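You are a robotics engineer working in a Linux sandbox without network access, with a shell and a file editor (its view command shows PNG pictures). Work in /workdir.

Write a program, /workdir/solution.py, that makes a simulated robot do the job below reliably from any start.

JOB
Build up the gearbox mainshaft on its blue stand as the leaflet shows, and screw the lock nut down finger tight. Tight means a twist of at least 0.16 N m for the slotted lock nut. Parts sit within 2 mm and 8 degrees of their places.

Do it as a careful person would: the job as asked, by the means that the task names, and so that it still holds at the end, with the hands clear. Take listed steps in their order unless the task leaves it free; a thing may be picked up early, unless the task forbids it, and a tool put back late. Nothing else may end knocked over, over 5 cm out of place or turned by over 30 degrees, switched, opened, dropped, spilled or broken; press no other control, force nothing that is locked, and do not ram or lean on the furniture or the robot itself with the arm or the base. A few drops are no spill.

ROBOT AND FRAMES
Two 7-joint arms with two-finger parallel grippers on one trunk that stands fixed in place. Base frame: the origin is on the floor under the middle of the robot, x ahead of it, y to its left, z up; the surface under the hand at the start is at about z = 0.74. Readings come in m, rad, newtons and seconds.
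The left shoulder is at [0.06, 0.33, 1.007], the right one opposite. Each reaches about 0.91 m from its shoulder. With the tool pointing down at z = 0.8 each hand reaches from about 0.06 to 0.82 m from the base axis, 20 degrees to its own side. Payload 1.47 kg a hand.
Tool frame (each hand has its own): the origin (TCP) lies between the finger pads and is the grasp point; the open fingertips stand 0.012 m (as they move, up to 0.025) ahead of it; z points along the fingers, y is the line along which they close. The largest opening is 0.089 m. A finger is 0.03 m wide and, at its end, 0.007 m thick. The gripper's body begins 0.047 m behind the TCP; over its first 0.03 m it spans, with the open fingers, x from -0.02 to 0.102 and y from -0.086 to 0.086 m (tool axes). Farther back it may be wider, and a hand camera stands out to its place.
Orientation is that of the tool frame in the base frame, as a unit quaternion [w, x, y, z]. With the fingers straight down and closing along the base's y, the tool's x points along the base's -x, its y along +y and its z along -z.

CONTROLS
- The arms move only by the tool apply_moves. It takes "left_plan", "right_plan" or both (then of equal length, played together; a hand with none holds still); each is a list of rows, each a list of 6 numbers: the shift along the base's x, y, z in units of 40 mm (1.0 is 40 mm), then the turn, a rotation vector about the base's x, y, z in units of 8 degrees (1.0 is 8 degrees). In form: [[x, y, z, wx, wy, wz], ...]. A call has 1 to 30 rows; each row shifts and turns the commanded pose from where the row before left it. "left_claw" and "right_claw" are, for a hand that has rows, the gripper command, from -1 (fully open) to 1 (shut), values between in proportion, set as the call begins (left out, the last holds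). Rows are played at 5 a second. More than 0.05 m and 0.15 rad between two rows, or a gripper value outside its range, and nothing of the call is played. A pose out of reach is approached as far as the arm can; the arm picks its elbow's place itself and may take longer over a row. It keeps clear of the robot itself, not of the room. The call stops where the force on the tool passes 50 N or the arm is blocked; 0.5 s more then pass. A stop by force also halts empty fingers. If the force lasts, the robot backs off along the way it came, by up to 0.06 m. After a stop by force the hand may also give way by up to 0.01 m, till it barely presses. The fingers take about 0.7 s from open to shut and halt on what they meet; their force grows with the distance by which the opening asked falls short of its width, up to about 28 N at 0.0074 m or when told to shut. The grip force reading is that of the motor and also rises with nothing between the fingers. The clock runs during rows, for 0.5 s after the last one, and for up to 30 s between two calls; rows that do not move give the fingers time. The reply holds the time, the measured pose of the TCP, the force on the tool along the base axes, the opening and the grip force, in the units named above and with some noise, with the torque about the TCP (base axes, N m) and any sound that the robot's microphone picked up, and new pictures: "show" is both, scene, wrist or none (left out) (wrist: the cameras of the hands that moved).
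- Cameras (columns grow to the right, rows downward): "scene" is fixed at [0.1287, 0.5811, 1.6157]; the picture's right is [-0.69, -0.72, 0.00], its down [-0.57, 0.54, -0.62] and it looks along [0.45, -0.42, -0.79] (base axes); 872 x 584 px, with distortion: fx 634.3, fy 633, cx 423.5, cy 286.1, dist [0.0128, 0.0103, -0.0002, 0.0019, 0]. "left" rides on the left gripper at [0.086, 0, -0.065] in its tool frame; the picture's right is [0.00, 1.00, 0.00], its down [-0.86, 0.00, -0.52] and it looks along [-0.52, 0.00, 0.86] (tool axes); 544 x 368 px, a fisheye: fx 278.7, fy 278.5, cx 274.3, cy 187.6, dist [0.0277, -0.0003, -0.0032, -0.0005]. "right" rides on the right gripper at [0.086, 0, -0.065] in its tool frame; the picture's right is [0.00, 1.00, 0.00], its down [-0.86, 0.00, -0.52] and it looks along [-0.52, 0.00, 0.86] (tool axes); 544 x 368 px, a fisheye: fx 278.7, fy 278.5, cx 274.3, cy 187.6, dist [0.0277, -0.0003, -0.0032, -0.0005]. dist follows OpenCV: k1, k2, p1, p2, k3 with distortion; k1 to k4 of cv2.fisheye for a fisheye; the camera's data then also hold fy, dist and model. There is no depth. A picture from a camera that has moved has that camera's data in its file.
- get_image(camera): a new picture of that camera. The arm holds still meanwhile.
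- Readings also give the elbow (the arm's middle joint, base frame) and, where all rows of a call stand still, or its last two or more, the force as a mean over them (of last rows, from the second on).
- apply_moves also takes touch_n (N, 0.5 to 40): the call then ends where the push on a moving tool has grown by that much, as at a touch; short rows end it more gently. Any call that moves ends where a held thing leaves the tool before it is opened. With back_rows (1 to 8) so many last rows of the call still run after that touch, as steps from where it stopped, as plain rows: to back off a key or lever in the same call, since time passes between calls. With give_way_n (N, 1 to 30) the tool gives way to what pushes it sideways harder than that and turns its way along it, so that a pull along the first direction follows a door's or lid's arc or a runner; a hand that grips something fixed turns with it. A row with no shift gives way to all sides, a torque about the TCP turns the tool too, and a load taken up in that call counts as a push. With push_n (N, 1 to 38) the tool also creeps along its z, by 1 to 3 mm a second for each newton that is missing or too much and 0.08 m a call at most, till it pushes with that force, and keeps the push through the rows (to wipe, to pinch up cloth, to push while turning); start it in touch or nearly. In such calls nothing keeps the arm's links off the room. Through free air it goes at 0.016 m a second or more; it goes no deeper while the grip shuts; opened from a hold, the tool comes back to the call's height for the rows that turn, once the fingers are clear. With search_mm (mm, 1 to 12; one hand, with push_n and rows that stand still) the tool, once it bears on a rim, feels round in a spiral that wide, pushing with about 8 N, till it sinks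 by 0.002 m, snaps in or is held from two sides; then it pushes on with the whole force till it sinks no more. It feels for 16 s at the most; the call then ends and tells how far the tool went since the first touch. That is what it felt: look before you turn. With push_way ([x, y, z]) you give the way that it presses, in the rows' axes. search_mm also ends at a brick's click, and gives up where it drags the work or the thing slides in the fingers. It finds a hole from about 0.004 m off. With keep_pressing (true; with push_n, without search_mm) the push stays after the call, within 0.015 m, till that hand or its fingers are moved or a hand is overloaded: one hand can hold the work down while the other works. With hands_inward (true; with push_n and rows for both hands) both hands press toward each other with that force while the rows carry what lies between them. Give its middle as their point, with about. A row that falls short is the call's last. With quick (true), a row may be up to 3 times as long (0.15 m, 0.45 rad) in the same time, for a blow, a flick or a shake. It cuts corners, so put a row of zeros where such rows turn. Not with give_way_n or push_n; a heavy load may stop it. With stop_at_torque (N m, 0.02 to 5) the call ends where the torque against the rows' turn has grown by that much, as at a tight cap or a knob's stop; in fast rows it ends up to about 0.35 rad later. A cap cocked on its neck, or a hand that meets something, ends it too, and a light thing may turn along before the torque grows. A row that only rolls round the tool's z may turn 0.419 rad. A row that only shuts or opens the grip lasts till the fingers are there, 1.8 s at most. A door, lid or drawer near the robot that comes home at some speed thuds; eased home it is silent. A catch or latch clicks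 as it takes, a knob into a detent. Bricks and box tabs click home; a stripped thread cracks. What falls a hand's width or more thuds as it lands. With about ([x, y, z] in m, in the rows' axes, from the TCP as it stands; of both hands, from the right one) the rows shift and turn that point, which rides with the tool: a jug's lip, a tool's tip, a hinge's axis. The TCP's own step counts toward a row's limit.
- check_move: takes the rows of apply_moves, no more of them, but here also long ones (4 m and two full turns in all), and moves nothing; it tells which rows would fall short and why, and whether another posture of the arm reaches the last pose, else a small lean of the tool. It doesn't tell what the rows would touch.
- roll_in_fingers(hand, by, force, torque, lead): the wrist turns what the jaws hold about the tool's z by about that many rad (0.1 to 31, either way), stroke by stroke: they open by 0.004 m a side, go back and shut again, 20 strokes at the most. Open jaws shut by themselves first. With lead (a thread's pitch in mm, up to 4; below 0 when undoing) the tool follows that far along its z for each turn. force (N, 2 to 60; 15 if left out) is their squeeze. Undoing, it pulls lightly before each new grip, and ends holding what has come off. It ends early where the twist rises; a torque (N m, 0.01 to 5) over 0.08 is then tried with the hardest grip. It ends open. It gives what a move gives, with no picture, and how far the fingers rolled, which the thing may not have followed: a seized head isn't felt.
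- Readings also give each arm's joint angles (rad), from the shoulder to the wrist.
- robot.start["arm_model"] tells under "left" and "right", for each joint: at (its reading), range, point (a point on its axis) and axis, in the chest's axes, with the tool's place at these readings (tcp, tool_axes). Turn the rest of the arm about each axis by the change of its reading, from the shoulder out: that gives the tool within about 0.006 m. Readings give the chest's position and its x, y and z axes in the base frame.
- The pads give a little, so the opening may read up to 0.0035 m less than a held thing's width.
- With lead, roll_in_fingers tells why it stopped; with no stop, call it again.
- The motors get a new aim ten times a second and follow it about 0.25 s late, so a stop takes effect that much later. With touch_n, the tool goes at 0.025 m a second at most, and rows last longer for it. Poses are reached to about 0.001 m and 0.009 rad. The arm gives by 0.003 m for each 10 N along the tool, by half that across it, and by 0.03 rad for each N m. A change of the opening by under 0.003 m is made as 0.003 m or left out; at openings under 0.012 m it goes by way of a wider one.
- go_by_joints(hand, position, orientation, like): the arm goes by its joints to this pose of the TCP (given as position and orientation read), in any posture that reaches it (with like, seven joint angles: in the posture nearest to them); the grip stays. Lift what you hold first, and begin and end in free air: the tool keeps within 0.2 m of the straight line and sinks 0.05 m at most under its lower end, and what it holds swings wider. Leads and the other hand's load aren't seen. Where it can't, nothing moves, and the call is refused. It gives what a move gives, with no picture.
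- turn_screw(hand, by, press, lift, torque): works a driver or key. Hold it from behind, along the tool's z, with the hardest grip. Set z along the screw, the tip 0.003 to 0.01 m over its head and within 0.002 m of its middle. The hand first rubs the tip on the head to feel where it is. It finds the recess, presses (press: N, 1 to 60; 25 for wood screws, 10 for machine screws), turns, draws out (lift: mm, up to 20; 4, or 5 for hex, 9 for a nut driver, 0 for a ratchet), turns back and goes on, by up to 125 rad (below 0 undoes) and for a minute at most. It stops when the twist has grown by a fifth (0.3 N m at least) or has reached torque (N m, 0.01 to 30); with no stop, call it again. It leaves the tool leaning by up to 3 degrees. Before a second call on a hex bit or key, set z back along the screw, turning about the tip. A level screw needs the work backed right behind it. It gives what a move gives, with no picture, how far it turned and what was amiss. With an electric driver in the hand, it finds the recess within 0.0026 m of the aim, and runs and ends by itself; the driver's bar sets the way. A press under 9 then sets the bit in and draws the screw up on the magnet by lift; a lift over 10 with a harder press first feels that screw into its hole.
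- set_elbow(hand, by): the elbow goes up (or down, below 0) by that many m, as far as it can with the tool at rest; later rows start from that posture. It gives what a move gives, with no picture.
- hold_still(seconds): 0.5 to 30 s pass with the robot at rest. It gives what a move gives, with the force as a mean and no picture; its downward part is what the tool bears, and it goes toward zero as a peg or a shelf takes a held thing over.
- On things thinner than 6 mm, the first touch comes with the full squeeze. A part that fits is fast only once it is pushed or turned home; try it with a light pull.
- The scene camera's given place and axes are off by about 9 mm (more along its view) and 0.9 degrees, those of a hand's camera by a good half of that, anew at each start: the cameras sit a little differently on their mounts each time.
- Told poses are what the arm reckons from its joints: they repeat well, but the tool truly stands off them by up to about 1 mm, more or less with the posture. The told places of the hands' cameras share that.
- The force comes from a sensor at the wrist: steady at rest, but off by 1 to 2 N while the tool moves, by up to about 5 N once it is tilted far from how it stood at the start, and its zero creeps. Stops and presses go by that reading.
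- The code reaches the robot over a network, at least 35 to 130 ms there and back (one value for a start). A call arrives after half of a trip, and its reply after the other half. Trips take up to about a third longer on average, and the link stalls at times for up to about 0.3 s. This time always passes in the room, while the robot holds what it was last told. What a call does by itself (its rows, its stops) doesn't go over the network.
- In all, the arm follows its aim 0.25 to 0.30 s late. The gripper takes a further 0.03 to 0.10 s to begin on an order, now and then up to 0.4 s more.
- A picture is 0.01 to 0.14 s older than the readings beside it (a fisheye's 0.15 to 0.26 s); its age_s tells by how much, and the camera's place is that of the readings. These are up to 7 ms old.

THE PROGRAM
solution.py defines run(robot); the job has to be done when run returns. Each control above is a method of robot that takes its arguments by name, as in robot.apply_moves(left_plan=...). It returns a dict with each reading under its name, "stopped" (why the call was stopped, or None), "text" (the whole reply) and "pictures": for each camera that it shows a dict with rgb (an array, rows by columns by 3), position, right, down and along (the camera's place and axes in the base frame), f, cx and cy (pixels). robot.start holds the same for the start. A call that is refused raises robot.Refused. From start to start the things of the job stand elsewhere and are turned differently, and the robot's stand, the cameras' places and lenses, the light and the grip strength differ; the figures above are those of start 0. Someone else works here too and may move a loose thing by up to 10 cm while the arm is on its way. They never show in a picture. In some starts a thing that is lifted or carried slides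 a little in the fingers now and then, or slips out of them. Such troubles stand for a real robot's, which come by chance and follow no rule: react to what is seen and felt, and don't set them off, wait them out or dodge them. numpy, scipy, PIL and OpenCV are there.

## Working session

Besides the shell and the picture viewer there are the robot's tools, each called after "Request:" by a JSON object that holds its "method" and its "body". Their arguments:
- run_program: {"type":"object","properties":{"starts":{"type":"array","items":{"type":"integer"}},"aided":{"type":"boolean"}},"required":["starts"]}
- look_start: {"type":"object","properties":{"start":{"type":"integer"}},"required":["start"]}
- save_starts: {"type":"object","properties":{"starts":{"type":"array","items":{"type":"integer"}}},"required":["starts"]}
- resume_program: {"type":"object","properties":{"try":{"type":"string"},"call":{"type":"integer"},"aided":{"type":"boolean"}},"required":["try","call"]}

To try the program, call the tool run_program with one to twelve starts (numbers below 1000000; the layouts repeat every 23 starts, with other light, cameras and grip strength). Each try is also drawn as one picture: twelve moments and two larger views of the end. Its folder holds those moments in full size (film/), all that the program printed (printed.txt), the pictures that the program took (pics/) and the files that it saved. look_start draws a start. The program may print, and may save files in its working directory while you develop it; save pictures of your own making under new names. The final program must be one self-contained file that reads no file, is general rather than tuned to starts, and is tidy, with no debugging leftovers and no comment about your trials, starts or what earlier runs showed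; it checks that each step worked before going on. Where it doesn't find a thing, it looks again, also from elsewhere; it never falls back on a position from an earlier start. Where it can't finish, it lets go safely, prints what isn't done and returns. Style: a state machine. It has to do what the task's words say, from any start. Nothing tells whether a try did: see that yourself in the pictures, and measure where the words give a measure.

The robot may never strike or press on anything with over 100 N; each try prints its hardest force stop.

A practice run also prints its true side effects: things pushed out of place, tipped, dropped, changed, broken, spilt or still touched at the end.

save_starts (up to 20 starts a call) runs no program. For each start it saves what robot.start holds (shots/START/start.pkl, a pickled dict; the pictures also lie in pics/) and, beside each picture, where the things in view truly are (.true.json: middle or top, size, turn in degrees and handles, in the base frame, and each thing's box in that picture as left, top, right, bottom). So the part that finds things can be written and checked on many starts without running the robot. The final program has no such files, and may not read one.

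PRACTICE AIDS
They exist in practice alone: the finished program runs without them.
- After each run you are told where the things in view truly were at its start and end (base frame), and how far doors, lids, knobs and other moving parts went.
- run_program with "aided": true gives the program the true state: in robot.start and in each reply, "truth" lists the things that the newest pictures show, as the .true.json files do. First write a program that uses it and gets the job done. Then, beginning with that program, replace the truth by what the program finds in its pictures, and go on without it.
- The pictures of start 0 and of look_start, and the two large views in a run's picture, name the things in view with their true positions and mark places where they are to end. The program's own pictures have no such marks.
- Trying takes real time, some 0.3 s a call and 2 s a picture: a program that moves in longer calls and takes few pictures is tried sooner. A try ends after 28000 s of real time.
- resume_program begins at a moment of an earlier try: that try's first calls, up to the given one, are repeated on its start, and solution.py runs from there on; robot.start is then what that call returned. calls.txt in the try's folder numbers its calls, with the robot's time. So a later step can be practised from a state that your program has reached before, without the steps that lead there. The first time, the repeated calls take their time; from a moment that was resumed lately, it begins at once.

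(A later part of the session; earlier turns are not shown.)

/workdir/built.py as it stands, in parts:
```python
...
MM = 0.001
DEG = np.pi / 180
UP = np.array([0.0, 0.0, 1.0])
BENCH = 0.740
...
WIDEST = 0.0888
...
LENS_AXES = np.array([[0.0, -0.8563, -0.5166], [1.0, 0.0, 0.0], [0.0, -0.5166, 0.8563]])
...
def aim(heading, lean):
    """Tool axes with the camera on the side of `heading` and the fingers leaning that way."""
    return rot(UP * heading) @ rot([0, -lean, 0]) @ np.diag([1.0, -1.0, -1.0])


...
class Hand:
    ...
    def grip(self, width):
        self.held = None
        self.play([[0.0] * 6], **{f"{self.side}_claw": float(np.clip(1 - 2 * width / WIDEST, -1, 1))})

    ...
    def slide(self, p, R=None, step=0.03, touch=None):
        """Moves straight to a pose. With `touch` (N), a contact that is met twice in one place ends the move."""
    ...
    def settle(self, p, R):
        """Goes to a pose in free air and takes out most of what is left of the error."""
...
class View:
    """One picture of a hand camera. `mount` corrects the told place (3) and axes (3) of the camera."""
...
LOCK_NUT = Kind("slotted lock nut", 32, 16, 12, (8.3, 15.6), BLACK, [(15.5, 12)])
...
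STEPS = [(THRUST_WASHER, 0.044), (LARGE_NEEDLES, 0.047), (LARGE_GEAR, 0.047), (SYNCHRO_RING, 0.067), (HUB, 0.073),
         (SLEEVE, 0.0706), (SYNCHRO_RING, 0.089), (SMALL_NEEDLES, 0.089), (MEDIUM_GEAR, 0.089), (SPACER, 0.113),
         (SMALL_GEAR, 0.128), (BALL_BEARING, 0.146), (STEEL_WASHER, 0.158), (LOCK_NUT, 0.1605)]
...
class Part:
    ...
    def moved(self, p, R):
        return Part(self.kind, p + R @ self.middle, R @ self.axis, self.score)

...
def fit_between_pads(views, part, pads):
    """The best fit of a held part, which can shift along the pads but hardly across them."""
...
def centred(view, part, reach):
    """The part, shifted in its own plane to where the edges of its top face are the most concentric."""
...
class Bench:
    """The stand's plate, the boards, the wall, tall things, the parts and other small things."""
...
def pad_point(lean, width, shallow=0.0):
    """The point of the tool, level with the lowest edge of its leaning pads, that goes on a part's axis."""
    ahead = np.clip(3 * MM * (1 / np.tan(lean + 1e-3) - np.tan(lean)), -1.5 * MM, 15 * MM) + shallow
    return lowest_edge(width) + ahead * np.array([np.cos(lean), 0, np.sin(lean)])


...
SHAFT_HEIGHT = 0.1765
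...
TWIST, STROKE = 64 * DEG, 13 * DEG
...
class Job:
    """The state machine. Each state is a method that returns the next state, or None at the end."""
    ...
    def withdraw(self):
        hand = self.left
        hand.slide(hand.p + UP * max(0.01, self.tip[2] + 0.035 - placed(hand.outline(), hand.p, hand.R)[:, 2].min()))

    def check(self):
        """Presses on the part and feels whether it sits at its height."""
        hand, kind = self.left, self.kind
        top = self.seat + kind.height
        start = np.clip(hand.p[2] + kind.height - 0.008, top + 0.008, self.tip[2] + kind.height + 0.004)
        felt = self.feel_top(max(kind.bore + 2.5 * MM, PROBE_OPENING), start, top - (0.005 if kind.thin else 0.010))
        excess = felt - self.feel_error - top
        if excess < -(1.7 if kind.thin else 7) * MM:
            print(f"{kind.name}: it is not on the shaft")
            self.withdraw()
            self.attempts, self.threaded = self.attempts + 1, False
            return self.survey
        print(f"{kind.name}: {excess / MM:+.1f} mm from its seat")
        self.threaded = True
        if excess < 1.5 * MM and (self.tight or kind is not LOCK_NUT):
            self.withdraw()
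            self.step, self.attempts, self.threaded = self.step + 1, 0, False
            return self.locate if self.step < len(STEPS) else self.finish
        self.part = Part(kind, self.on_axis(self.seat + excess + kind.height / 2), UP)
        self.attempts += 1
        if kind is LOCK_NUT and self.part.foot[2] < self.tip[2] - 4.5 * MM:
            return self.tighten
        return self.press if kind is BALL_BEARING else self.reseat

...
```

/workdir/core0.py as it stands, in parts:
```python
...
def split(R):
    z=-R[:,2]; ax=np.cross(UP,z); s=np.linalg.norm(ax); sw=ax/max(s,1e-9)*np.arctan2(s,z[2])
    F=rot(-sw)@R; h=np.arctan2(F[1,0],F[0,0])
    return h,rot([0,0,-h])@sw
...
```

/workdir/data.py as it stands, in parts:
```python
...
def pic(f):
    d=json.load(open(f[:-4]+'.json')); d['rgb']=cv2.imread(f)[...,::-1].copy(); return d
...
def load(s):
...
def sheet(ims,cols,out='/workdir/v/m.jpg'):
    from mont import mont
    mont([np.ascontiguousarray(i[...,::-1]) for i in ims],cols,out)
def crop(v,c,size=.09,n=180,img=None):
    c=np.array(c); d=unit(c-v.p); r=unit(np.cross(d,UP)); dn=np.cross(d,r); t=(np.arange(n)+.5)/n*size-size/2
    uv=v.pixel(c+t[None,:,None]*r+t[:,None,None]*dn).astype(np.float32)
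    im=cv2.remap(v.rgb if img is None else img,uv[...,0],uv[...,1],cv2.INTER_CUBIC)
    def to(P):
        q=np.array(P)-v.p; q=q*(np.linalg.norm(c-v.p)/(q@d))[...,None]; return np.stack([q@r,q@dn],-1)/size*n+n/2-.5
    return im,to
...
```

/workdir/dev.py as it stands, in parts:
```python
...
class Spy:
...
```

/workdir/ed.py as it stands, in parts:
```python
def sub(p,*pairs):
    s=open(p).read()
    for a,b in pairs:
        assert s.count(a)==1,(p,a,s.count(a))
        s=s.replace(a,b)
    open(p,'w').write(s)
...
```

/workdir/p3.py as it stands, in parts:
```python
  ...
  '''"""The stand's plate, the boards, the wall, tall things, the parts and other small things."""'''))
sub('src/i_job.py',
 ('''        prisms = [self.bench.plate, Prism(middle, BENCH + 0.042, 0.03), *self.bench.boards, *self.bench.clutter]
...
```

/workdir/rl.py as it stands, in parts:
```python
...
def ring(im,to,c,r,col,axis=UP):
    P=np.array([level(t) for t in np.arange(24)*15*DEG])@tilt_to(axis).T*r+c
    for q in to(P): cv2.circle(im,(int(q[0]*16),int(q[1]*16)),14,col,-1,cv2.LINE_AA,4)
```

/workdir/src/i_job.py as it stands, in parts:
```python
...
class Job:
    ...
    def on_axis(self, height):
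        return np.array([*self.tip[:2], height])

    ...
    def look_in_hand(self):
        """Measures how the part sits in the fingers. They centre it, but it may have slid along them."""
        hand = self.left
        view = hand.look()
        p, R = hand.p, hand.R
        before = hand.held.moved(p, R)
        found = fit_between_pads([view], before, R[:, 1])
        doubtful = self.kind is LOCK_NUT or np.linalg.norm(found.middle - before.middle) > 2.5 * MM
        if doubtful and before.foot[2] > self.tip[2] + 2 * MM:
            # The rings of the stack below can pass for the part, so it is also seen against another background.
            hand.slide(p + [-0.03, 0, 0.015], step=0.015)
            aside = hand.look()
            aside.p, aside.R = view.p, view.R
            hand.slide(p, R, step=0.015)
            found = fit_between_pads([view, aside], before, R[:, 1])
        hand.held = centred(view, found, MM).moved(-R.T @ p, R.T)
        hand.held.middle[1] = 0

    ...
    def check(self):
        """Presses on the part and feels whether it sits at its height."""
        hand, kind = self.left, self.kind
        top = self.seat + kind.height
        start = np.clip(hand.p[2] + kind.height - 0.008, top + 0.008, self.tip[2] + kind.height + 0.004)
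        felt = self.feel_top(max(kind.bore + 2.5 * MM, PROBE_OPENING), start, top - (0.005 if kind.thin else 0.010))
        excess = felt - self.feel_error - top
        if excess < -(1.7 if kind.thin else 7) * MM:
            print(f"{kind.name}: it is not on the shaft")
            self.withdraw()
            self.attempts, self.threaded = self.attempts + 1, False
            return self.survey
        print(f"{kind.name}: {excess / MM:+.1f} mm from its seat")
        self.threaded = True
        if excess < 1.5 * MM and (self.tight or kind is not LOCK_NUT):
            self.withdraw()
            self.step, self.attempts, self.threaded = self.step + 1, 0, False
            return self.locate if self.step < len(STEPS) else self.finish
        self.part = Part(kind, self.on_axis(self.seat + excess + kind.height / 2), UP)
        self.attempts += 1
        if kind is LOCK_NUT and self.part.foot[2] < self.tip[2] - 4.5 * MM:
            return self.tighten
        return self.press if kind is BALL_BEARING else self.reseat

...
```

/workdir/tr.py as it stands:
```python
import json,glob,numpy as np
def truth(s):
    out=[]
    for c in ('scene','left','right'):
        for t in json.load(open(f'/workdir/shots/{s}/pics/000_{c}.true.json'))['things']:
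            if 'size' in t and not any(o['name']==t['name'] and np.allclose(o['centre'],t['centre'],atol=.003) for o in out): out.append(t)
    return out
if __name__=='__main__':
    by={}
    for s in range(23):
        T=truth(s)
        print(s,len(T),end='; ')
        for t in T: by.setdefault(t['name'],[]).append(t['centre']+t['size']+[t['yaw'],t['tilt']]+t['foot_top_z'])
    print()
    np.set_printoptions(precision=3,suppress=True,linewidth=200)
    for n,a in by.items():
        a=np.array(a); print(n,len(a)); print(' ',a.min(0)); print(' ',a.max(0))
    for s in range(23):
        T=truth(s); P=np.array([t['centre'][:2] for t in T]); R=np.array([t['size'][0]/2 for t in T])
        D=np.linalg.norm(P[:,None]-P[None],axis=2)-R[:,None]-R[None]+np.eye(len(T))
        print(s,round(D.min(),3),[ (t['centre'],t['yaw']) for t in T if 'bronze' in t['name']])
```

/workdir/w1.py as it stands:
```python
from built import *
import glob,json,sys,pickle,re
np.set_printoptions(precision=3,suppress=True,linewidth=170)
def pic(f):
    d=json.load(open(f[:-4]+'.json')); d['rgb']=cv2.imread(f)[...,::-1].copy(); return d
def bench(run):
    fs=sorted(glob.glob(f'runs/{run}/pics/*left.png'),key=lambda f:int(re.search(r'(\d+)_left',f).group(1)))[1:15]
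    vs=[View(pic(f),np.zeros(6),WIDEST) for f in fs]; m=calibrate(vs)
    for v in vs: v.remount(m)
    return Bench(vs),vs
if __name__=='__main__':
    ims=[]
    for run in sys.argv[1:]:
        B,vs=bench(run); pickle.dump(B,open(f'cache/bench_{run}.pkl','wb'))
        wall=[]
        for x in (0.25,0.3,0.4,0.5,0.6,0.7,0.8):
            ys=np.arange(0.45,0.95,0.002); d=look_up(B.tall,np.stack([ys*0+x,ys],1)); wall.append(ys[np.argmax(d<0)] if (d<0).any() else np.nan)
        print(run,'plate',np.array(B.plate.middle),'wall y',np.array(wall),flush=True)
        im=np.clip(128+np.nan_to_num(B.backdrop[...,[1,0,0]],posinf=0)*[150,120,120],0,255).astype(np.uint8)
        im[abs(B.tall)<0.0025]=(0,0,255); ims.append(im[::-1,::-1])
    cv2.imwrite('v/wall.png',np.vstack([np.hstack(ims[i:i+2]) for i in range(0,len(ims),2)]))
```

View /workdir/v/m.jpg

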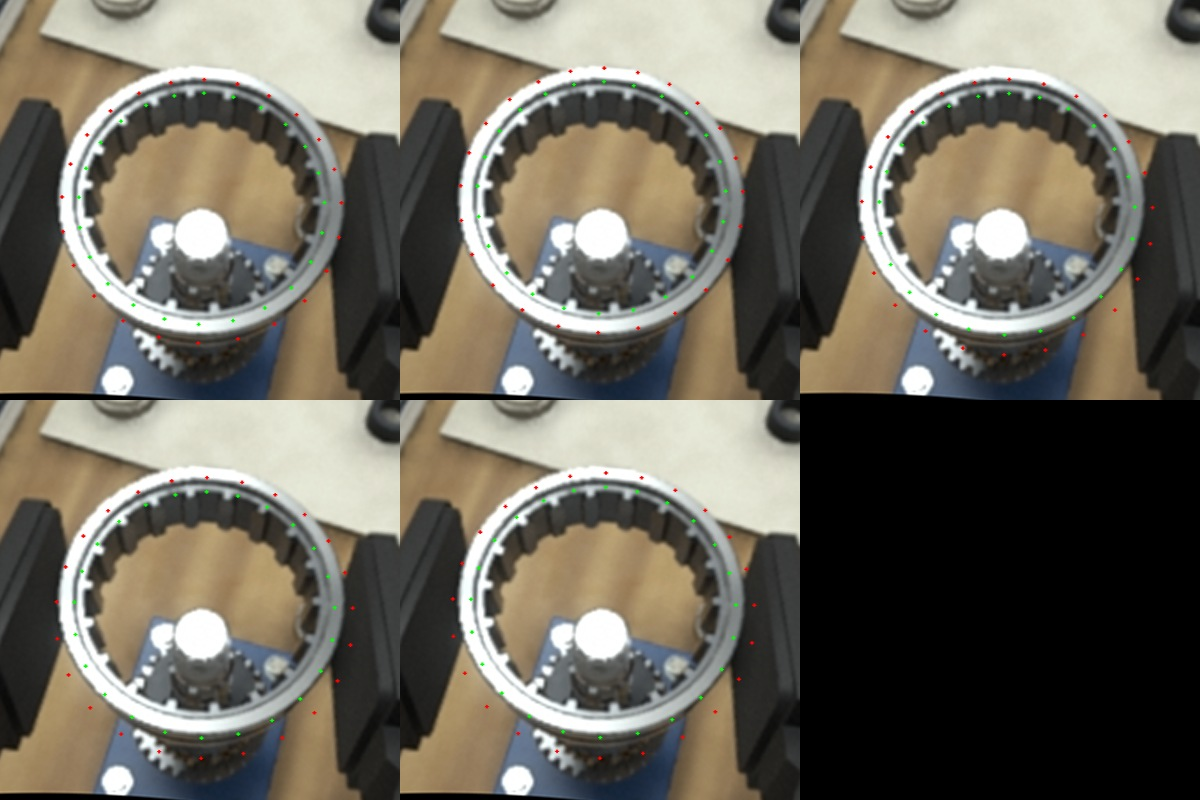

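```bash
cd /workdir; cat w8.py; echo ----; cat dev.py | head -90; ls -d runs/*/log.txt | wc -l; ls -d runs/0[45]*/log.txt | tr '\n' ' '; nproc
```

```text
import glob,re,json,sys,os,pickle,numpy as np,cv2
cv2.setNumThreads(1)
from built import *
from w1 import pic
out=[]
for d in (sorted(glob.glob('runs/056_*'))+sorted(glob.glob('runs/047_*'))+sorted(glob.glob('runs/043_*')))[int(sys.argv[1])::2]:
    fs=sorted(glob.glob(f'{d}/pics/*left.png'),key=lambda f:int(re.search(r'(\d+)_left',f).group(1)))
    P=[]
    for f in fs:
        j=json.load(open(f[:-4]+'.json')); R=rot(rotvec(np.array([j['right'],j['down'],j['along']]).T))@LENS_AXES.T; P.append((np.array(j['position'])-R@LENS,R))
    g=next(i for i in range(13,len(fs)) if P[i][0][2]<0.965); y=0.077+0.05*round((P[g][0][1]-0.012-0.077)/0.05)
    at=[i>g and np.hypot(P[i][0][0]-.64,P[i][0][1]-y)<0.03 and 0.925<P[i][0][2]<0.985 for i in range(len(fs))]
    for i in range(g+1,len(fs)):
        if not at[i]: break
        at[i]=False
    first=[i for i in range(len(fs)) if at[i] and not at[i-1]]
    if len(first)!=14: print(d,'skipped',len(first),flush=True); continue
    m=calibrate([View(pic(f),np.zeros(6),WIDEST) for f in fs[1:15]])
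    for (kind,_),i in zip(STEPS,first):
        v=View(pic(fs[i]),m,kind.diameter); before=Part(kind,np.array([0.640,y,0.9285+kind.height/2]),UP); pads=P[i][1][:,1]
        pr=lambda k,mi,a:-(((mi-before.middle)@pads)/0.008)**2
        crops=Crops([v],before.middle); c=[]
        for s in (0.001,0.004):
            f=crops.fit(before,(s,s,1e-5),1e-4,pr); h=centred(v,f,MM); c.append(((h.middle-before.middle)[:2]*1e3,f.score,h.score))
        h=centred(v,before,MM); c.append(((h.middle-before.middle)[:2]*1e3,0,h.score))
        out.append((fs[i],kind.name,m,y,c))
    pickle.dump(out,open(f'cache/inhand{sys.argv[1]}.pkl','wb'))
----
"""Development wrapper: logs calls and compares estimates with the truth (aided runs only)."""
import sys, time, json, pickle, functools, traceback
import built
from built import *
np.set_printoptions(precision=4, suppress=True, linewidth=200)
LOG = open('log.txt', 'w', buffering=1)
def log(*a): print(*a, file=LOG)
class Spy:
    def __init__(s, robot):
        s.r, s.start, s.Refused, s.n, s.truth, s.t, s.np, s.pics = robot, robot.start, robot.Refused, 0, [], 0, 0, []
        s.seen = {}
    def __getattr__(s, name):
        f = getattr(s.r, name)
        def g(**k):
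            s.n += 1
            try: r = f(**k)
            except s.Refused as e:
                log(f'  #{s.n} {name} REFUSED {e}'); raise
            if name == 'get_image':
                s.truth = r.get('truth') or []; s.np += 1; s.seen.update({n: [(t['centre'], t.get('tilt'), t.get('yaw')) for t in s.truth if t['name'] == n and 'centre' in t] for n in {t['name'] for t in s.truth}})
                log(f'  #{s.n} image {k["camera"]} (pic {s.np})'); return r
            s.t = r['t']; side = k.get('hand') or ('right' if 'right_plan' in k else 'left')
            a = {x: y for x, y in k.items() if not x.endswith('_plan') and x not in ('hand', 'like', 'orientation', 'position')}
            pl = k.get(side + '_plan')
            if pl is not None: a['d'] = (np.sum(pl, 0) * [40, 40, 40, 8, 8, 8]).round(1).tolist(); a['n'] = len(pl)
            extra = [f'{x}={r[x]}' for x in r if not x.startswith(("left_", "right_", "chest", "left j", "right j")) and x not in ('t', 'text', 'pictures', 'truth', 'stopped')]
            log(f'  #{s.n} t={s.t:.1f} {side[0]} {name[:6]} {a} -> p={np.array(r[side+"_position"])} w={r[side+"_width"]:.4f} F={np.array(r[side+"_contact_force"])} T={np.array(r[side+"_torque"])}', r['stopped'] or '', *extra)
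            return r
        return g
def true_of(spy, name, near):
    c = [t for t in spy.truth if t['name'] == name and 'centre' in t]
    return min(c, key=lambda t: np.linalg.norm(near - t['centre'])) if c else None
def cmp(spy, part):
    t = true_of(spy, part.kind.name, part.middle)
    s = f'{part.kind.name} at {part.middle} tilt {part.tilt/DEG:.1f} score {part.score:.2f}' + ' INV' * (part.kind in UPSIDE_DOWN.values())
    return s + (f' | err {((part.middle-t["centre"])*1e3).round(1)} true tilt {t["tilt"]} yaw {t["yaw"]}' if t else ' | no truth')
def instrument(spy):
    def wrap(cls, name, after=None, before=None):
        if not hasattr(cls, name): return
        f = getattr(cls, name)
        @functools.wraps(f)
        def g(self, *a, **k):
            if before: before(self, *a)
            try: r = f(self, *a, **k)
            except Trouble as e:
                log(f'!! {name}: {e}'); raise
            if after: after(self, r, *a)
            return r
        setattr(cls, name, g)
    for n in STATES:
        wrap(Job, n, before=lambda j, n=n: log(f'== {n} step {j.step} {j.kind.name} attempts {j.attempts} t={spy.t:.0f} cpu={time.process_time():.0f} real={time.time()-T0:.0f}'))
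    wrap(Job, 'measure', lambda j, r, *a: log('   measure', cmp(spy, j.part)))
    wrap(Job, 'look_in_hand', lambda j, r: log('   in hand', cmp(spy, j.left.held.moved(j.left.p, j.left.R)), 'held', j.left.held.middle, j.left.held.axis), lambda j: log('   before ', j.left.held.middle, j.left.held.axis))
    wrap(Job, 'gauge_shaft', lambda j, r: log('   tip', j.tip, 'heading', j.heading / DEG, 'feel', j.feel_error, [t for t in spy.truth if 'shaft' in t['name']][:1]))
    wrap(Job, 'work_down', lambda j, r, *a: log('   foot over seat', round((j.foot[2] - j.seat) * 1e3, 1), r))
    wrap(Job, 'survey', lambda j, r: [log('   found', p.kind.name, p.middle, round(p.tilt / DEG), round(p.score, 2), 'INV' * (p.kind in UPSIDE_DOWN.values())) for p in j.bench.parts] + [log('   truly', spy.seen.get(j.kind.name))])
    pg = built.plan_grasp
    def plan(*a, **k):
        g = pg(*a, **k)
        log('   grasp', a[0].side, g and f'lean {np.arctan2(g.held.axis[0],-g.held.axis[2])/DEG:.0f} open {g.opening:.3f} cost {g.cost:.2f} p {g.p} y {g.R[:,1].round(2)}'); return g
    built.plan_grasp = plan
STATES = [n for n in 'survey gauge_shaft locate pick drag set_aside turn_over thread press check reseat tighten recover finish give_up'.split()]
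T0 = time.time()
def inject(spy):
    import os, random
    plans = json.load(open('/workdir/plans.json')) if os.path.exists('/workdir/plans.json') else {}
    key = ','.join(f'{x:.4f}' for x in spy.start['left_position'] + spy.start['right_position'])
    plan = {int(k): list(v) for k, v in plans.get(key, {}).items()}
    log('plan', plan); rnd = random.Random(key); thread = Job.thread
    def injected(j):
        if j.step == plans.get('stop', {}).get(key): j.set_down(*j.free_place()); log('STOP'); return None
        if not plan.get(j.step): return thread(j)
        what, h = plan[j.step].pop(0), j.left
        log('** inject', what, j.kind.name)
        if what == 'drop':
            class Done(Exception): pass
            jump, left = h.jump, [rnd.uniform(0.06, 0.16)]
            def cut(*a):
                jump(*a)
                if np.linalg.norm((h.p - j.tip)[:2]) < left[0]: raise Done
            h.jump = cut
            try: h.travel(*upright(h.held, j.heading, j.tip + 0.035 * UP), j.room())
            except Done: pass
            del h.jump
            log('** dropping at', h.p); h.play([[0.] * 6], left_claw=float(max(-1, 1 - 2 * (h.width + .006) / WIDEST))); h.held = None
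        elif what == 'plate':
            room, best = j.room(), None
            off = (0.036 if j.step > 2 else 0.033) + j.kind.diameter / 2
            for z in np.arange(0.757, 0.92, 0.01):
                c = [upright(h.held, hd, j.on_axis(z) + off * level(a)) for a in [rnd.uniform(0, 6.28) for _ in range(4)] for hd in np.arange(24) * 15 * DEG]
107
runs/042_start220/log.txt runs/042_start222/log.txt runs/042_start224/log.txt runs/042_start302/log.txt runs/042_start304/log.txt runs/042_start309/log.txt 2
```

```bash
cd /workdir; cat w9.py; cat > t58.py <<'E'
from data import *
cv2.setNumThreads(1)
O=pickle.load(open('cache/inhand0.pkl','rb'))+pickle.load(open('cache/inhand1.pkl','rb'))
print(len(O))
K={k.name:k for k,_ in STEPS}; out=[]
rnd=np.random.default_rng(1)
for f,name,m,y,c in O[int(sys.argv[1])::2]:
    kind=K[name]; v=View(pic(f),m,kind.diameter); R=v.told_R@LENS_AXES.T
    before=Part(kind,np.array([0.640,y,0.9285+kind.height/2]),UP)
    a=fit_between_pads([v],before,R[:,1]); b=centred(v,a,MM)
    js=[centred(v,a.moved(np.array([*rnd.normal(0,.3*MM,2),rnd.normal(0,.5*MM)]),np.eye(3)),MM) for _ in range(4)]
    out.append((f,name,m,y,a.middle,b.middle,[j.middle for j in js],R))
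pickle.dump(out,open(f'cache/ih{sys.argv[1]}.pkl','wb'))
E
time (python3 t58.py 0 & python3 t58.py 1; wait)
```

```text
import sys,pickle,numpy as np,cv2
cv2.setNumThreads(1)
from built import *
from w1 import pic
D=pickle.load(open(f'cache/inhand{sys.argv[1]}.pkl','rb')); K={k.name:k for k,_ in STEPS}; out=[]
for n,(f,k,m,y,c) in enumerate(D):
    kind=K[k]; v=View(pic(f),m,kind.diameter); R=v.told_R@LENS_AXES.T; pads=R[:,1]; along=unit(np.cross(pads,UP))
    true=np.array([0.640,y,0.9285+kind.height/2])+[*c[0][0]*MM,0]
    for d in ((-6,-3,3,6) if 'nut' in k else ((-6,3),(-3,6),(-4.5,4.5))[n%3]):
        before=Part(kind,true+d*MM*along,UP); pr=lambda k,mi,a:-(((mi-before.middle)@pads)/0.008)**2
        crops=Crops([v],before.middle); a,b=(crops.fit(before,(s,s,1e-5),1e-4,pr) for s in (0.001,0.004))
        out.append((k,d,[((p.middle-true)@along*1e3,(p.middle-before.middle)@along*1e3,p.score) for p in (a,b)]))
pickle.dump(out,open(f'cache/slide{sys.argv[1]}.pkl','wb'))
364
364
real	1m19.911s
user	1m57.804s
sys	0m5.673s
```

```bash
cd /workdir; cat > t59.py <<'E'
from data import *
O=pickle.load(open('cache/ih0.pkl','rb'))+pickle.load(open('cache/ih1.pkl','rb'))
for name in dict.fromkeys(k.name for k,_ in STEPS):
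    S=[o for o in O if o[1]==name]
    d=np.array([np.linalg.norm((o[5]-o[4])[:2]) for o in S])*1e3
    dj=np.array([[np.linalg.norm((j-o[4])[:2]) for j in o[6]] for o in S])*1e3
    print(f'{name:22s} n={len(S)} med {np.median(d):.2f} p90 {np.percentile(d,90):.2f} max {d.max():.2f} | jitter >1.5: {(dj>1.5).mean():.3f} >2: {(dj>2).mean():.3f} max {dj.max():.1f}')
for o in O:
    d=np.linalg.norm((o[5]-o[4])[:2])*1e3
    if d>1.2:
        c=np.array([.64,o[3],0]); print(o[0],o[1],((o[4]-c)[:2]*1e3).round(1),((o[5]-c)[:2]*1e3).round(1),round(d,1))
E
python3 t59.py
```

```text
bronze thrust washer   n=26 med 0.24 p90 0.40 max 0.70 | jitter >1.5: 0.000 >2: 0.000 max 0.7
large needle bearing   n=26 med 1.01 p90 1.95 max 2.36 | jitter >1.5: 0.173 >2: 0.135 max 3.0
large gear             n=26 med 0.63 p90 1.12 max 1.39 | jitter >1.5: 0.000 >2: 0.000 max 1.4
brass synchro ring     n=52 med 0.44 p90 0.78 max 2.85 | jitter >1.5: 0.019 >2: 0.019 max 2.9
splined hub            n=26 med 0.67 p90 1.40 max 1.69 | jitter >1.5: 0.087 >2: 0.000 max 1.7
grooved sleeve         n=26 med 0.87 p90 1.41 max 2.07 | jitter >1.5: 0.087 >2: 0.029 max 5.6
small needle bearing   n=26 med 0.88 p90 3.21 max 3.77 | jitter >1.5: 0.337 >2: 0.269 max 3.7
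medium gear            n=26 med 0.61 p90 1.31 max 1.42 | jitter >1.5: 0.000 >2: 0.000 max 1.4
black spacer           n=26 med 0.55 p90 1.29 max 2.13 | jitter >1.5: 0.048 >2: 0.038 max 2.2
small gear             n=26 med 0.39 p90 0.70 max 1.13 | jitter >1.5: 0.000 >2: 0.000 max 1.2
ball bearing           n=26 med 0.16 p90 0.30 max 0.62 | jitter >1.5: 0.000 >2: 0.000 max 0.6
steel washer           n=26 med 0.28 p90 0.56 max 1.40 | jitter >1.5: 0.000 >2: 0.000 max 1.4
slotted lock nut       n=26 med 0.96 p90 1.78 max 2.17 | jitter >1.5: 0.173 >2: 0.058 max 2.1
runs/056_start335/pics/494_left.png medium gear [0.7 0.3] [-0.7  0.4] 1.4
runs/056_start340/pics/306_left.png splined hub [0.2 2.1] [-1.1  2.3] 1.4
runs/047_start327/pics/302_left.png large gear [ 0.4 -0.3] [-0.5  0.8] 1.4
runs/047_start331/pics/592_left.png medium gear [0.6 1.3] [-0.8  1.4] 1.3
runs/043_start321/pics/305_left.png splined hub [-0.3  1.6] [-1.9  1. ] 1.7
runs/043_start321/pics/686_left.png steel washer [-0.1 -0.2] [-1.5  0.1] 1.4
runs/056_start336/pics/292_left.png large gear [0.8 0.3] [-0.4 -0.1] 1.2
runs/056_start339/pics/298_left.png splined hub [0.5 1.8] [-0.7  0.9] 1.5
runs/047_start326/pics/304_left.png splined hub [-0.5  0.7] [-1.9  0.8] 1.4
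runs/047_start326/pics/498_left.png medium gear [ 0.1 -0.1] [-0.8  0.8] 1.3
runs/047_start328/pics/484_left.png medium gear [-0.9  0.2] [-0.8  1.6] 1.4
runs/043_start320/pics/310_left.png splined hub [0.1 2.2] [-0.4  1.1] 1.2
runs/056_start335/pics/452_left.png small needle bearing [-0.3  1.1] [-0.6  2.5] 1.4
runs/056_start338/pics/205_left.png large needle bearing [-0.8 -0.1] [-0.5  1.3] 1.4
runs/056_start344/pics/357_left.png grooved sleeve [0.9 1.2] [-0.9  1.6] 1.9
runs/047_start325/pics/164_left.png large needle bearing [-0.9 -0.1] [-2.2  0.7] 1.6
runs/047_start327/pics/537_left.png small needle bearing [-0.7  2.3] [-1.   3.7] 1.4
runs/047_start329/pics/517_left.png small needle bearing [0.2 0.3] [-1.9  0.7] 2.1
runs/047_start329/pics/791_left.png slotted lock nut [-0.5  0.1] [-0.3  2.2] 2.1
runs/047_start331/pics/554_left.png small needle bearing [0.2 2.3] [-2.7  4.4] 3.6
runs/047_start337/pics/431_left.png grooved sleeve [-0.2 -1.2] [-1.6 -0.6] 1.4
runs/043_start313/pics/509_left.png small needle bearing [-0.3  3.8] [0.8 2.7] 1.6
runs/043_start313/pics/613_left.png black spacer [1.4 3.8] [1.2 2.6] 1.2
runs/043_start321/pics/258_left.png brass synchro ring [-0.  -0.7] [-1.6  1.6] 2.8
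runs/043_start321/pics/442_left.png small needle bearing [-1.2  0.8] [-1.7  3.4] 2.6
runs/043_start321/pics/528_left.png black spacer [-0.2  1.1] [-1.5  0.5] 1.4
runs/043_start321/pics/722_left.png slotted lock nut [0.7 0.4] [-1.   1.3] 1.9
runs/043_start323/pics/353_left.png grooved sleeve [ 0.2 -0. ] [-1.9 -0.1] 2.1
runs/056_start336/pics/510_left.png grooved sleeve [ 0.2 -0.6] [-0.9  0.2] 1.4
runs/056_start336/pics/597_left.png small needle bearing [1.3 0.2] [0.9 3.2] 3.1
runs/056_start336/pics/679_left.png black spacer [ 0.3 -0.4] [-0.8  0.5] 1.4
runs/056_start339/pics/748_left.png slotted lock nut [-0.7  1.2] [-0.3  2.4] 1.2
runs/056_start341/pics/178_left.png large needle bearing [0.1 0.3] [-2.2  0.4] 2.3
runs/056_start345/pics/792_left.png slotted lock nut [-0.6  0.1] [-0.8  1.5] 1.4
runs/047_start326/pics/451_left.png small needle bearing [-0.3 -0.2] [-1.9  3.2] 3.8
runs/047_start328/pics/178_left.png large needle bearing [-0.4  0.4] [-0.8  2.2] 1.9
runs/047_start328/pics/447_left.png small needle bearing [0.8 1.6] [-0.9  1. ] 1.8
runs/047_start328/pics/526_left.png black spacer [-0.9  2.7] [-0.8  0.6] 2.1
runs/047_start328/pics/717_left.png slotted lock nut [-0.1  1. ] [-1.   2.2] 1.5
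runs/047_start330/pics/176_left.png large needle bearing [-0.2  0.1] [ 1.8 -0. ] 2.0
runs/047_start330/pics/701_left.png slotted lock nut [0.1 0.1] [-0.1  1.3] 1.2
runs/047_start332/pics/178_left.png large needle bearing [-0.6  0.6] [1.8 0.9] 2.4
runs/047_start332/pics/801_left.png slotted lock nut [0.4 3.7] [-0.  2.] 1.7
runs/043_start312/pics/459_left.png small needle bearing [ 0.4 -0.2] [-1.   1.1] 1.9
runs/043_start312/pics/733_left.png slotted lock nut [-0.8 -0.6] [-0.6  1.5] 2.2
runs/043_start316/pics/172_left.png large needle bearing [0.6 1.7] [1.9 1.6] 1.3
runs/043_start316/pics/806_left.png slotted lock nut [0.2 4.1] [-0.2  3. ] 1.2
runs/043_start320/pics/517_left.png small needle bearing [0.  0.5] [0.6 3.8] 3.3
```

```bash
cd /workdir; cat > t60.py <<'E'
from data import *
from rl import ring
O=pickle.load(open('cache/ih0.pkl','rb'))+pickle.load(open('cache/ih1.pkl','rb'))
K={k.name:k for k,_ in STEPS}; ims=[]
for f,name,m,y,a,b,js,R in sorted(O,key=lambda o:-np.linalg.norm((o[5]-o[4])[:2]))[:20]:
    k=K[name]; v=View(pic(f),m,k.diameter); im,to=crop(v,a+UP*k.height/2,k.diameter*1.5,280)
    ring(im,to,a+UP*k.height/2,k.rims[1],(0,0,255)); ring(im,to,b+UP*k.height/2,k.rims[1],(0,255,0))
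    cv2.putText(im,f'{np.linalg.norm((a-b)[:2])*1e3:.1f}',(4,18),0,.6,(255,255,0),2); ims.append(im)
sheet(ims,5)
E
python3 t60.py
```

```text
(no output)
```

View /workdir/v/m.jpg

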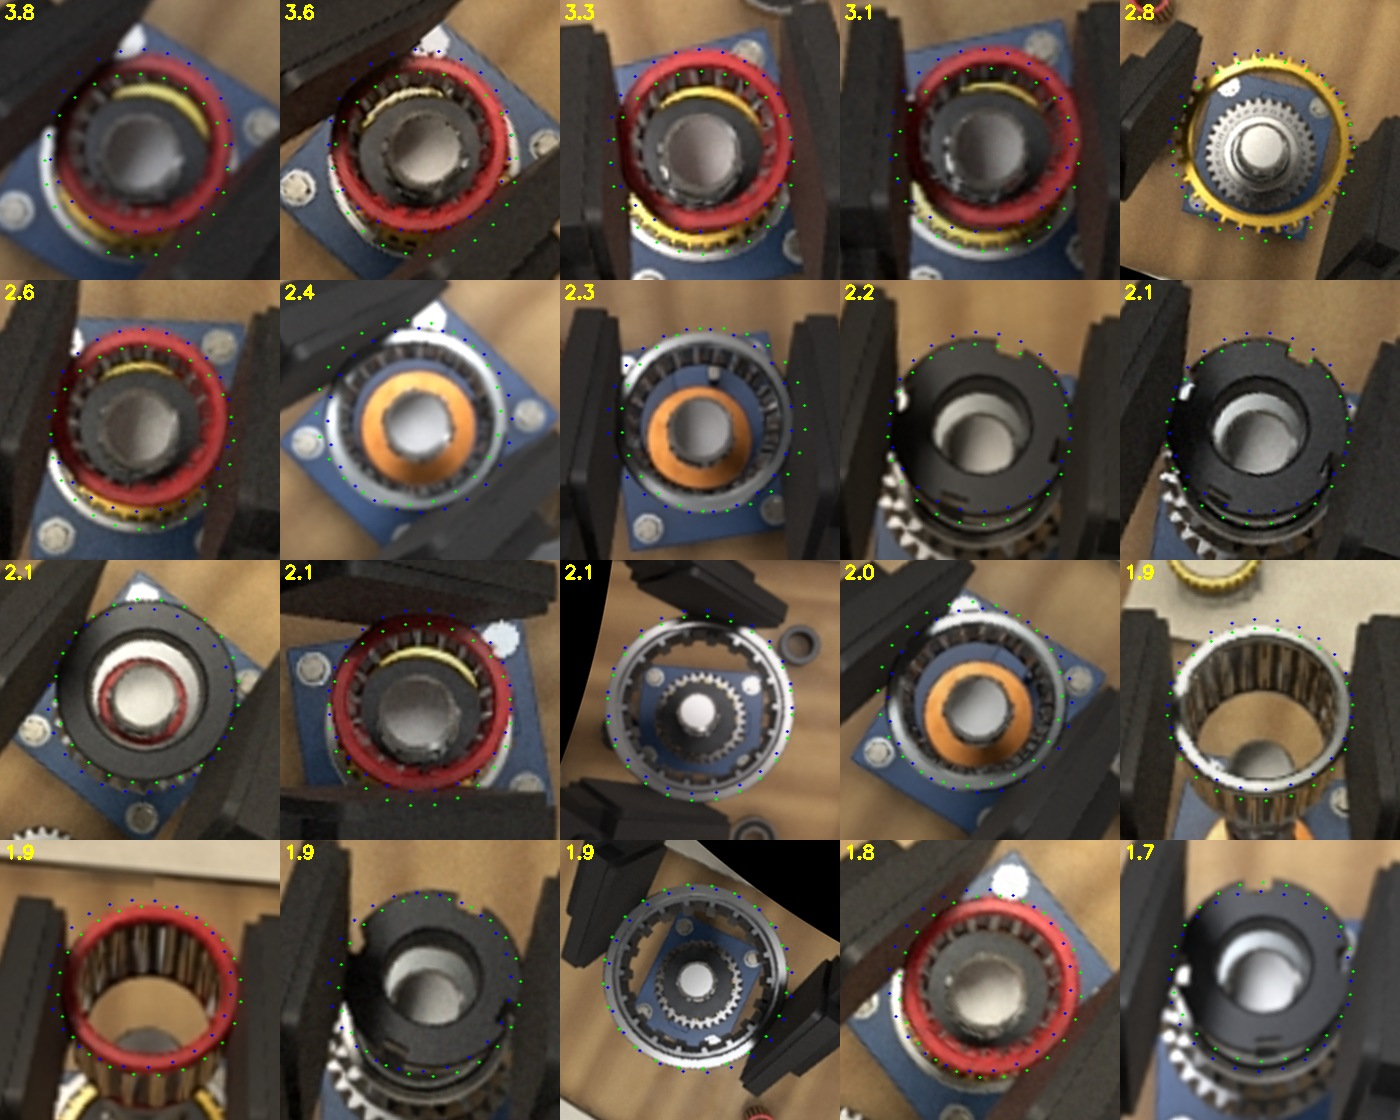

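```bash
cd /workdir; cat runs/0[3-5]*/printed.txt | grep "from its seat" | sed 's/ mm from its seat//' | awk -F': ' '$2<-0.8{print $2, $1}' | sort -n | head -30; cat runs/0[3-5]*/printed.txt | grep -c "from its seat"; cat ed.py; cat build.py; cat resume.json 2>/dev/null; sed -n 90,200p dev.py
```

```text
-6.1 large needle bearing
-6.1 small needle bearing
-5.0 large needle bearing
-4.8 small needle bearing
-4.4 small needle bearing
-4.2 large needle bearing
-4.1 large needle bearing
-4.1 large needle bearing
-3.6 grooved sleeve
-2.5 small needle bearing
-2.2 small needle bearing
-1.9 large needle bearing
-1.9 small needle bearing
-1.8 small needle bearing
-1.6 small needle bearing
-1.5 brass synchro ring
-1.5 large needle bearing
-1.3 large needle bearing
-1.2 brass synchro ring
-1.2 brass synchro ring
-1.2 large needle bearing
-1.2 large needle bearing
-1.1 brass synchro ring
-1.1 brass synchro ring
-1.1 brass synchro ring
-1.1 brass synchro ring
-1.1 brass synchro ring
-1.1 brass synchro ring
-1.1 brass synchro ring
-1.1 brass synchro ring
1527
def sub(p,*pairs):
    s=open(p).read()
    for a,b in pairs:
        assert s.count(a)==1,(p,a,s.count(a))
        s=s.replace(a,b)
    open(p,'w').write(s)
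def between(p,a,b):
    s=open(p).read(); i=s.index(a); return s[i:s.index(b,i)]
import glob,sys
parts=[open(f).read().strip('\n') for f in sorted(glob.glob('/workdir/src/*.py'))]
open('/workdir/built.py','w').write('\n\n\n'.join(parts)+'\n')
                c = [upright(h.held, hd, j.on_axis(z) + off * level(a)) for a in [rnd.uniform(0, 6.28) for _ in range(4)] for hd in np.arange(24) * 15 * DEG]
                p, R = map(np.array, zip(*c)); q, s = h.arm.postures(p, R)
                ok = np.isfinite(s) & (s < 1) & (room.clearance(placed(h.outline(h.width + .008), p, R)).min(1) > 2 * MM) & (h.arm_gaps(q, room) > .01)
                if ok.any(): best = p[ok.argmax()], R[ok.argmax()]; break
            h.travel(best[0] + 0.05 * UP, best[1], room); h.slide(*best, step=.008, touch=5)
            log('** releasing at', j.foot - j.tip); h.grip(h.width + .008); h.slide(h.p + 0.05 * UP)
        else:
            if what == 'rim': h.held = Part(j.kind, h.held.middle, -h.held.axis)
            if what == 'invert': j.turn_over()
            j.set_down(*j.free_place())
        raise Trouble('injected')
    Job.thread = injected
    pick = Job.pick
    def forced(j):
        if plan.get(j.step, [0])[:1] != ['drag']: return pick(j)
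        plan[j.step].pop(0); log('** inject drag', j.kind.name, j.part.middle); return j.drag
    Job.pick = forced
def run(robot):
    import os
    spy = Spy(robot); instrument(spy); inject(spy)
    try:
        if os.path.exists('/workdir/resume.json'):
            c = json.load(open('/workdir/resume.json')); spy.start = {**pickle.load(open(f'/workdir/shots/{c["start"]}/start.pkl', 'rb')), **robot.start, **robot.hold_still(seconds=0.5)}
            j = Job(spy); j.step = c['step']; j.survey(); j.tip, j.heading, j.feel_error = np.array(c['tip']), c['heading'] * DEG, c['feel']
            real = j.survey; j.survey = lambda: (setattr(j, 'survey', real), j.locate)[1]; j.run()
        else: built.run(spy)
    except Exception:
        log(traceback.format_exc()); raise
    log(f'END t={spy.t:.0f} cpu={time.process_time():.0f} real={time.time()-T0:.0f}')
```

```bash
cd /workdir; cp -r src src_bak5; cat > e6.py <<'E'
from ed import *
sub('src/i_job.py',
("""        hand.held = centred(view, found, MM).moved(-R.T @ p, R.T)
""","""        refined = centred(view, found, MM)
        if np.linalg.norm(refined.middle - found.middle) < 2.3 * MM:    # farther off, it has found other edges
            found = refined
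        hand.held = found.moved(-R.T @ p, R.T)
"""),
("""        if excess < 1.5 * MM and (self.tight or kind is not LOCK_NUT):
""","""        askew = excess < -2.5 * MM and not kind.tube        # the fingertips may slide down a thin wall
        if excess < 1.5 * MM and not askew and (self.tight or kind is not LOCK_NUT):
"""),
("self.on_axis(self.seat + excess + kind.height / 2), UP)","self.on_axis(self.seat + abs(excess) + kind.height / 2), UP)"))
E
PYTHONPATH=. python3 e6.py && python3 build.py; ls shots | tr '\n' ' '; grep -n "def upright" -A12 src/h_grasp.py; grep -n "def pad_point" -A12 src/h_grasp.py; grep -n "def first_survey" -A12 feat.py; sed -n 478,520p runs/059_start366/calls.txt | tr '\n' ';'
```

```text
0 1 10 11 115 116 117 118 119 12 120 121 122 123 124 125 126 13 14 15 16 17 18 19 2 20 21 22 3 309 314 4 5 6 7 8 9 23:def upright(held, heading, foot):
24-    """The pose of the tool that stands the held part upright with its foot at this place."""
25-    R = aim(heading, 0) @ tilt_to(-held.axis).T
26-    return foot - R @ held.foot, R
27-
28-
29-def can_stand(held):
30-    return angle_between(held.axis, -UP) < max(LEANS) + 5 * DEG and held.axis[0] > -0.2
31-
32-
33-def put_down(held, heading, place):
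34-    """The pose of the tool that stands the held part on this place, on its rim if the hand would be too low."""
35-    if can_stand(held):
10:def pad_point(lean, width, shallow=0.0):
11-    """The point of the tool, level with the lowest edge of its leaning pads, that goes on a part's axis."""
12-    ahead = np.clip(3 * MM * (1 / np.tan(lean + 1e-3) - np.tan(lean)), -1.5 * MM, 15 * MM) + shallow
13-    return lowest_edge(width) + ahead * np.array([np.cos(lean), 0, np.sin(lean)])
14-
15-
16-def room_for_shaft(point, up):
17-    """How far the shaft may reach past a point of the tool before it meets the palm or the camera."""
18-    along = (GRIPPER_BODY - point) @ up
19-    in_way = np.linalg.norm(GRIPPER_BODY - point - along[:, None] * up, axis=1) < 0.0115
20-    return along[in_way].min(initial=1.0) - 3 * MM
21-
22-
13:def first_survey(d):
14-    if os.path.exists(d+'/log.json'): return load(int(d.split('start')[-1]))['survey']
15-    V,L=run_views(d); n=[k for k,l in enumerate(L) if l.startswith('   found')][0]
16-    return [v.view() for v in V if v.i<n]
17-def layout_truth(s):
18-    s%=23; f=f'cache/truth{s}.pkl'
19-    if not os.path.exists(f): pickle.dump([{k:t[k] for k in ('name','centre','tilt','yaw')} for t in load(s)['parts']],open(f,'wb'))
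20-    return pickle.load(open(f,'rb'))
21-def dirs():
22-    return [d for d in sorted(glob.glob('runs/01[89]_start*')+glob.glob('runs/02*_start*')+glob.glob('runs/033_start*')) if int(d.split('start')[-1])%23!=20 and (os.path.exists(d+'/log.json') or os.path.exists(d+'/log.txt') and '   found' in open(d+'/log.txt').read())]
23-if __name__=='__main__':
24-    def identify(self,views,sites,kinds,mistakes,bare):
25-        self.fits=[]
478 666.6 s apply_moves;479 668.2 s apply_moves;480 669.4 s apply_moves;481 670.3 s apply_moves;482 672.1 s apply_moves;483 672.9 s apply_moves;484 673.7 s apply_moves;485 674.9 s apply_moves;486 676.4 s apply_moves;487 677.6 s apply_moves;488 679.2 s apply_moves;489 681.0 s apply_moves;490 682.0 s apply_moves;491 682.8 s apply_moves;492 684.4 s apply_moves;493 686.1 s apply_moves;494 687.1 s apply_moves;495 688.7 s apply_moves;496 689.6 s go_by_joints;497 690.4 s apply_moves;498 691.4 s apply_moves;499 692.2 s apply_moves;500 693.0 s apply_moves;501 694.0 s apply_moves;502 699.1 s apply_moves;503 700.3 s apply_moves;504 701.1 s apply_moves;505 702.1 s apply_moves;506 703.1 s apply_moves;507 703.9 s apply_moves;508 705.5 s apply_moves;509 707.2 s apply_moves;510 708.2 s apply_moves;511 709.3 s hold_still;512 709.3 s get_image;513 710.2 s apply_moves;514 711.0 s apply_moves;515 712.1 s apply_moves;516 713.2 s apply_moves;517 715.2 s apply_moves;518 717.0 s apply_moves;519 718.8 s apply_moves;520 720.6 s apply_moves;
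```

Request:
{"method": "save_starts", "body": {"starts": [366]}}

```text
shots/366: start.pkl, pics/000_scene.true.json, pics/000_right.true.json, pics/000_left.true.json
```

```bash
cd /workdir; cat > exp4.py <<'E'
import sys; sys.path.insert(0,'/workdir')
from data import *
import dev
def setup(robot):
    spy=dev.Spy(robot); spy.start={**pickle.load(open('/workdir/shots/366/start.pkl','rb')),**robot.start,**robot.hold_still(seconds=.5)}
    j=Job(spy); m=pickle.load(open('/workdir/cache/m366.pkl','rb')); j.left.mount=m
    cf='/workdir/cache/b366.pkl'
    B=Bench.__new__(Bench); B.__dict__=pickle.load(open(cf,'rb'))
    j.bench=B; j.tip=np.array([.6396,.0775,BENCH+SHAFT_HEIGHT]); j.heading=-80*DEG; j.feel_error=0.0; j.step=5; j.threaded=True
    def state(tag):
        spy.get_image(camera='left'); t=[t for t in spy.truth if t['name']=='grooved sleeve']
        print(tag,'w',round(j.left.width,4),t and (t[0]['centre'],t[0]['tilt'],t[0].get('foot_top_z')))
    return j,state
if __name__=='__main__':
    d='runs/059_start366/pics/'; m=pickle.load(open('cache/m366.pkl','rb'))
    fs=sorted(glob.glob(d+'*left.png'),key=lambda f:int(f.split('/')[-1].split('_')[0]))[1:15]
    B=Bench([View(pic(f),m,WIDEST) for f in fs]); pickle.dump(B.__dict__,open('cache/b366.pkl','wb')); print(B.__dict__.keys(),B.plate.middle)
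E
python3 exp4.py; cat > solution.py <<'E'
import sys; sys.path.insert(0,'/workdir')
from exp4 import *
def run(robot):
    j,state=setup(robot); h=j.left; kind=j.kind
    state('start'); print(j.check().__name__); state('checked')
    for heading in (j.heading+TWIST,j.heading,j.heading+TWIST):
        h.slide(h.p+0.02*UP); h.grip(kind.diameter+0.024)
        R=aim(heading,58*DEG)
        p=j.on_axis(j.seat+0.012)-R@pad_point(58*DEG,kind.diameter)
        h.settle(p+UP*0.04,R); h.slide(p,R,step=.005,touch=5); print('short by',(h.p-p)*1e3)
        h.grip(0); state('shut')
        h.slide(h.p+0.008*UP,step=.002,touch=15); state('lifted')
        h.grip(kind.diameter+0.024); state('open')
    j.withdraw()
E
```

```text
dict_keys(['backdrop', 'plate', 'boards', 'pegs', 'tall', 'wall', 'parts', 'clutter', 'bare_pegs', 'mistakes']) (np.float64(0.6385689453315401), np.float64(0.0784870109967533))
```

Request:
{"method": "resume_program", "body": {"try": "059_start366", "call": 479, "aided": true}}

```text
start 366: the program ran to its end; ended at 724 s after 47 calls; force stops 0; side effects: none; picture: runs/064_start366/film.png
truly, at the start (base frame, m): bronze thrust washer middle [0.664, -0.208, 0.759], turned -94.0 degrees; large needle bearing middle [0.437, 0.055, 0.753], turned -126.0 degrees; large gear middle [0.599, 0.273, 0.761], turned -125.0 degrees; brass synchro ring middle [0.752, -0.123, 0.761], turned -94.0 degrees; splined hub middle [0.521, 0.383, 0.756], turned 18.0 degrees; grooved sleeve middle [0.705, 0.06, 0.756], turned 169.0 degrees; brass synchro ring middle [0.747, -0.213, 0.761], turned -94.0 degrees; small needle bearing middle [0.443, -0.056, 0.752], turned -4.0 degrees; medium gear middle [0.538, 0.123, 0.752], turned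 124.0 degrees; black spacer middle [0.573, -0.148, 0.755], turned 146.0 degrees; small gear middle [0.496, 0.285, 0.757], turned -2.0 degrees; ball bearing middle [0.584, 0.003, 0.746], turned -49.0 degrees; steel washer middle [0.529, -0.199, 0.759], turned -94.0 degrees; slotted lock nut middle [0.679, 0.377, 0.746], turned 114.0 degrees; parts board middle [0.503, 0.292, 0.751], turned -104.0 degrees
truly, at the end (base frame, m): large gear middle [0.641, 0.077, 0.8], turned -134.0 degrees; brass synchro ring middle [0.64, 0.077, 0.81], turned -179.0 degrees; splined hub middle [0.64, 0.077, 0.821], turned 61.0 degrees; grooved sleeve middle [0.645, 0.072, 0.833], turned -177.0 degrees; brass synchro ring middle [0.747, -0.213, 0.761], turned -94.0 degrees; small needle bearing middle [0.443, -0.056, 0.752], turned -4.0 degrees; medium gear middle [0.538, 0.123, 0.752], turned 124.0 degrees; black spacer middle [0.573, -0.148, 0.755], turned 146.0 degrees; small gear middle [0.496, 0.285, 0.757], turned -2.0 degrees; ball bearing middle [0.584, 0.003, 0.746], turned -49.0 degrees; steel washer middle [0.529, -0.199, 0.759], turned -94.0 degrees; slotted lock nut middle [0.679, 0.377, 0.746], turned 114.0 degrees; leaflet middle [0.923, 0.091, 0.873], turned -93.0 degrees; parts board middle [0.642, -0.161, 0.751], turned -94.0 degrees; parts board middle [0.503, 0.292, 0.751], turned -104.0 degrees
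start w 0.0755 ([0.644, 0.071, 0.833], 26, [0.806, 0.86])
grooved sleeve: +10.9 mm from its seat
reseat
checked w 0.0547 ([0.644, 0.071, 0.833], 26, [0.806, 0.86])
short by [-0.1534 -0.45    0.8743]
shut w 0.0626 ([0.644, 0.071, 0.833], 25, [0.806, 0.86])
lifted w 0.0626 ([0.645, 0.073, 0.84], 25, [0.813, 0.867])
open w 0.0847 ([0.646, 0.073, 0.833], 26, [0.805, 0.86])
short by [-0.0825  0.3612  0.8743]
shut w 0.0626 ([0.645, 0.073, 0.833], 23, [0.807, 0.859])
lifted w 0.0626 ([0.645, 0.072, 0.841], 24, [0.815, 0.867])
open w 0.0843 ([0.644, 0.072, 0.833], 26, [0.806, 0.861])
short by [-0.4534 -0.45    0.0743]
shut w 0.0619 ([0.645, 0.072, 0.833], 25, [0.806, 0.86])
lifted w 0.0619 ([0.645, 0.073, 0.842], 25, [0.815, 0.869])
open w 0.084 ([0.645, 0.072, 0.833], 24, [0.806, 0.86])
```

```bash
cd /workdir; cp built_059.py solution.py
```

```text
(no output)
```

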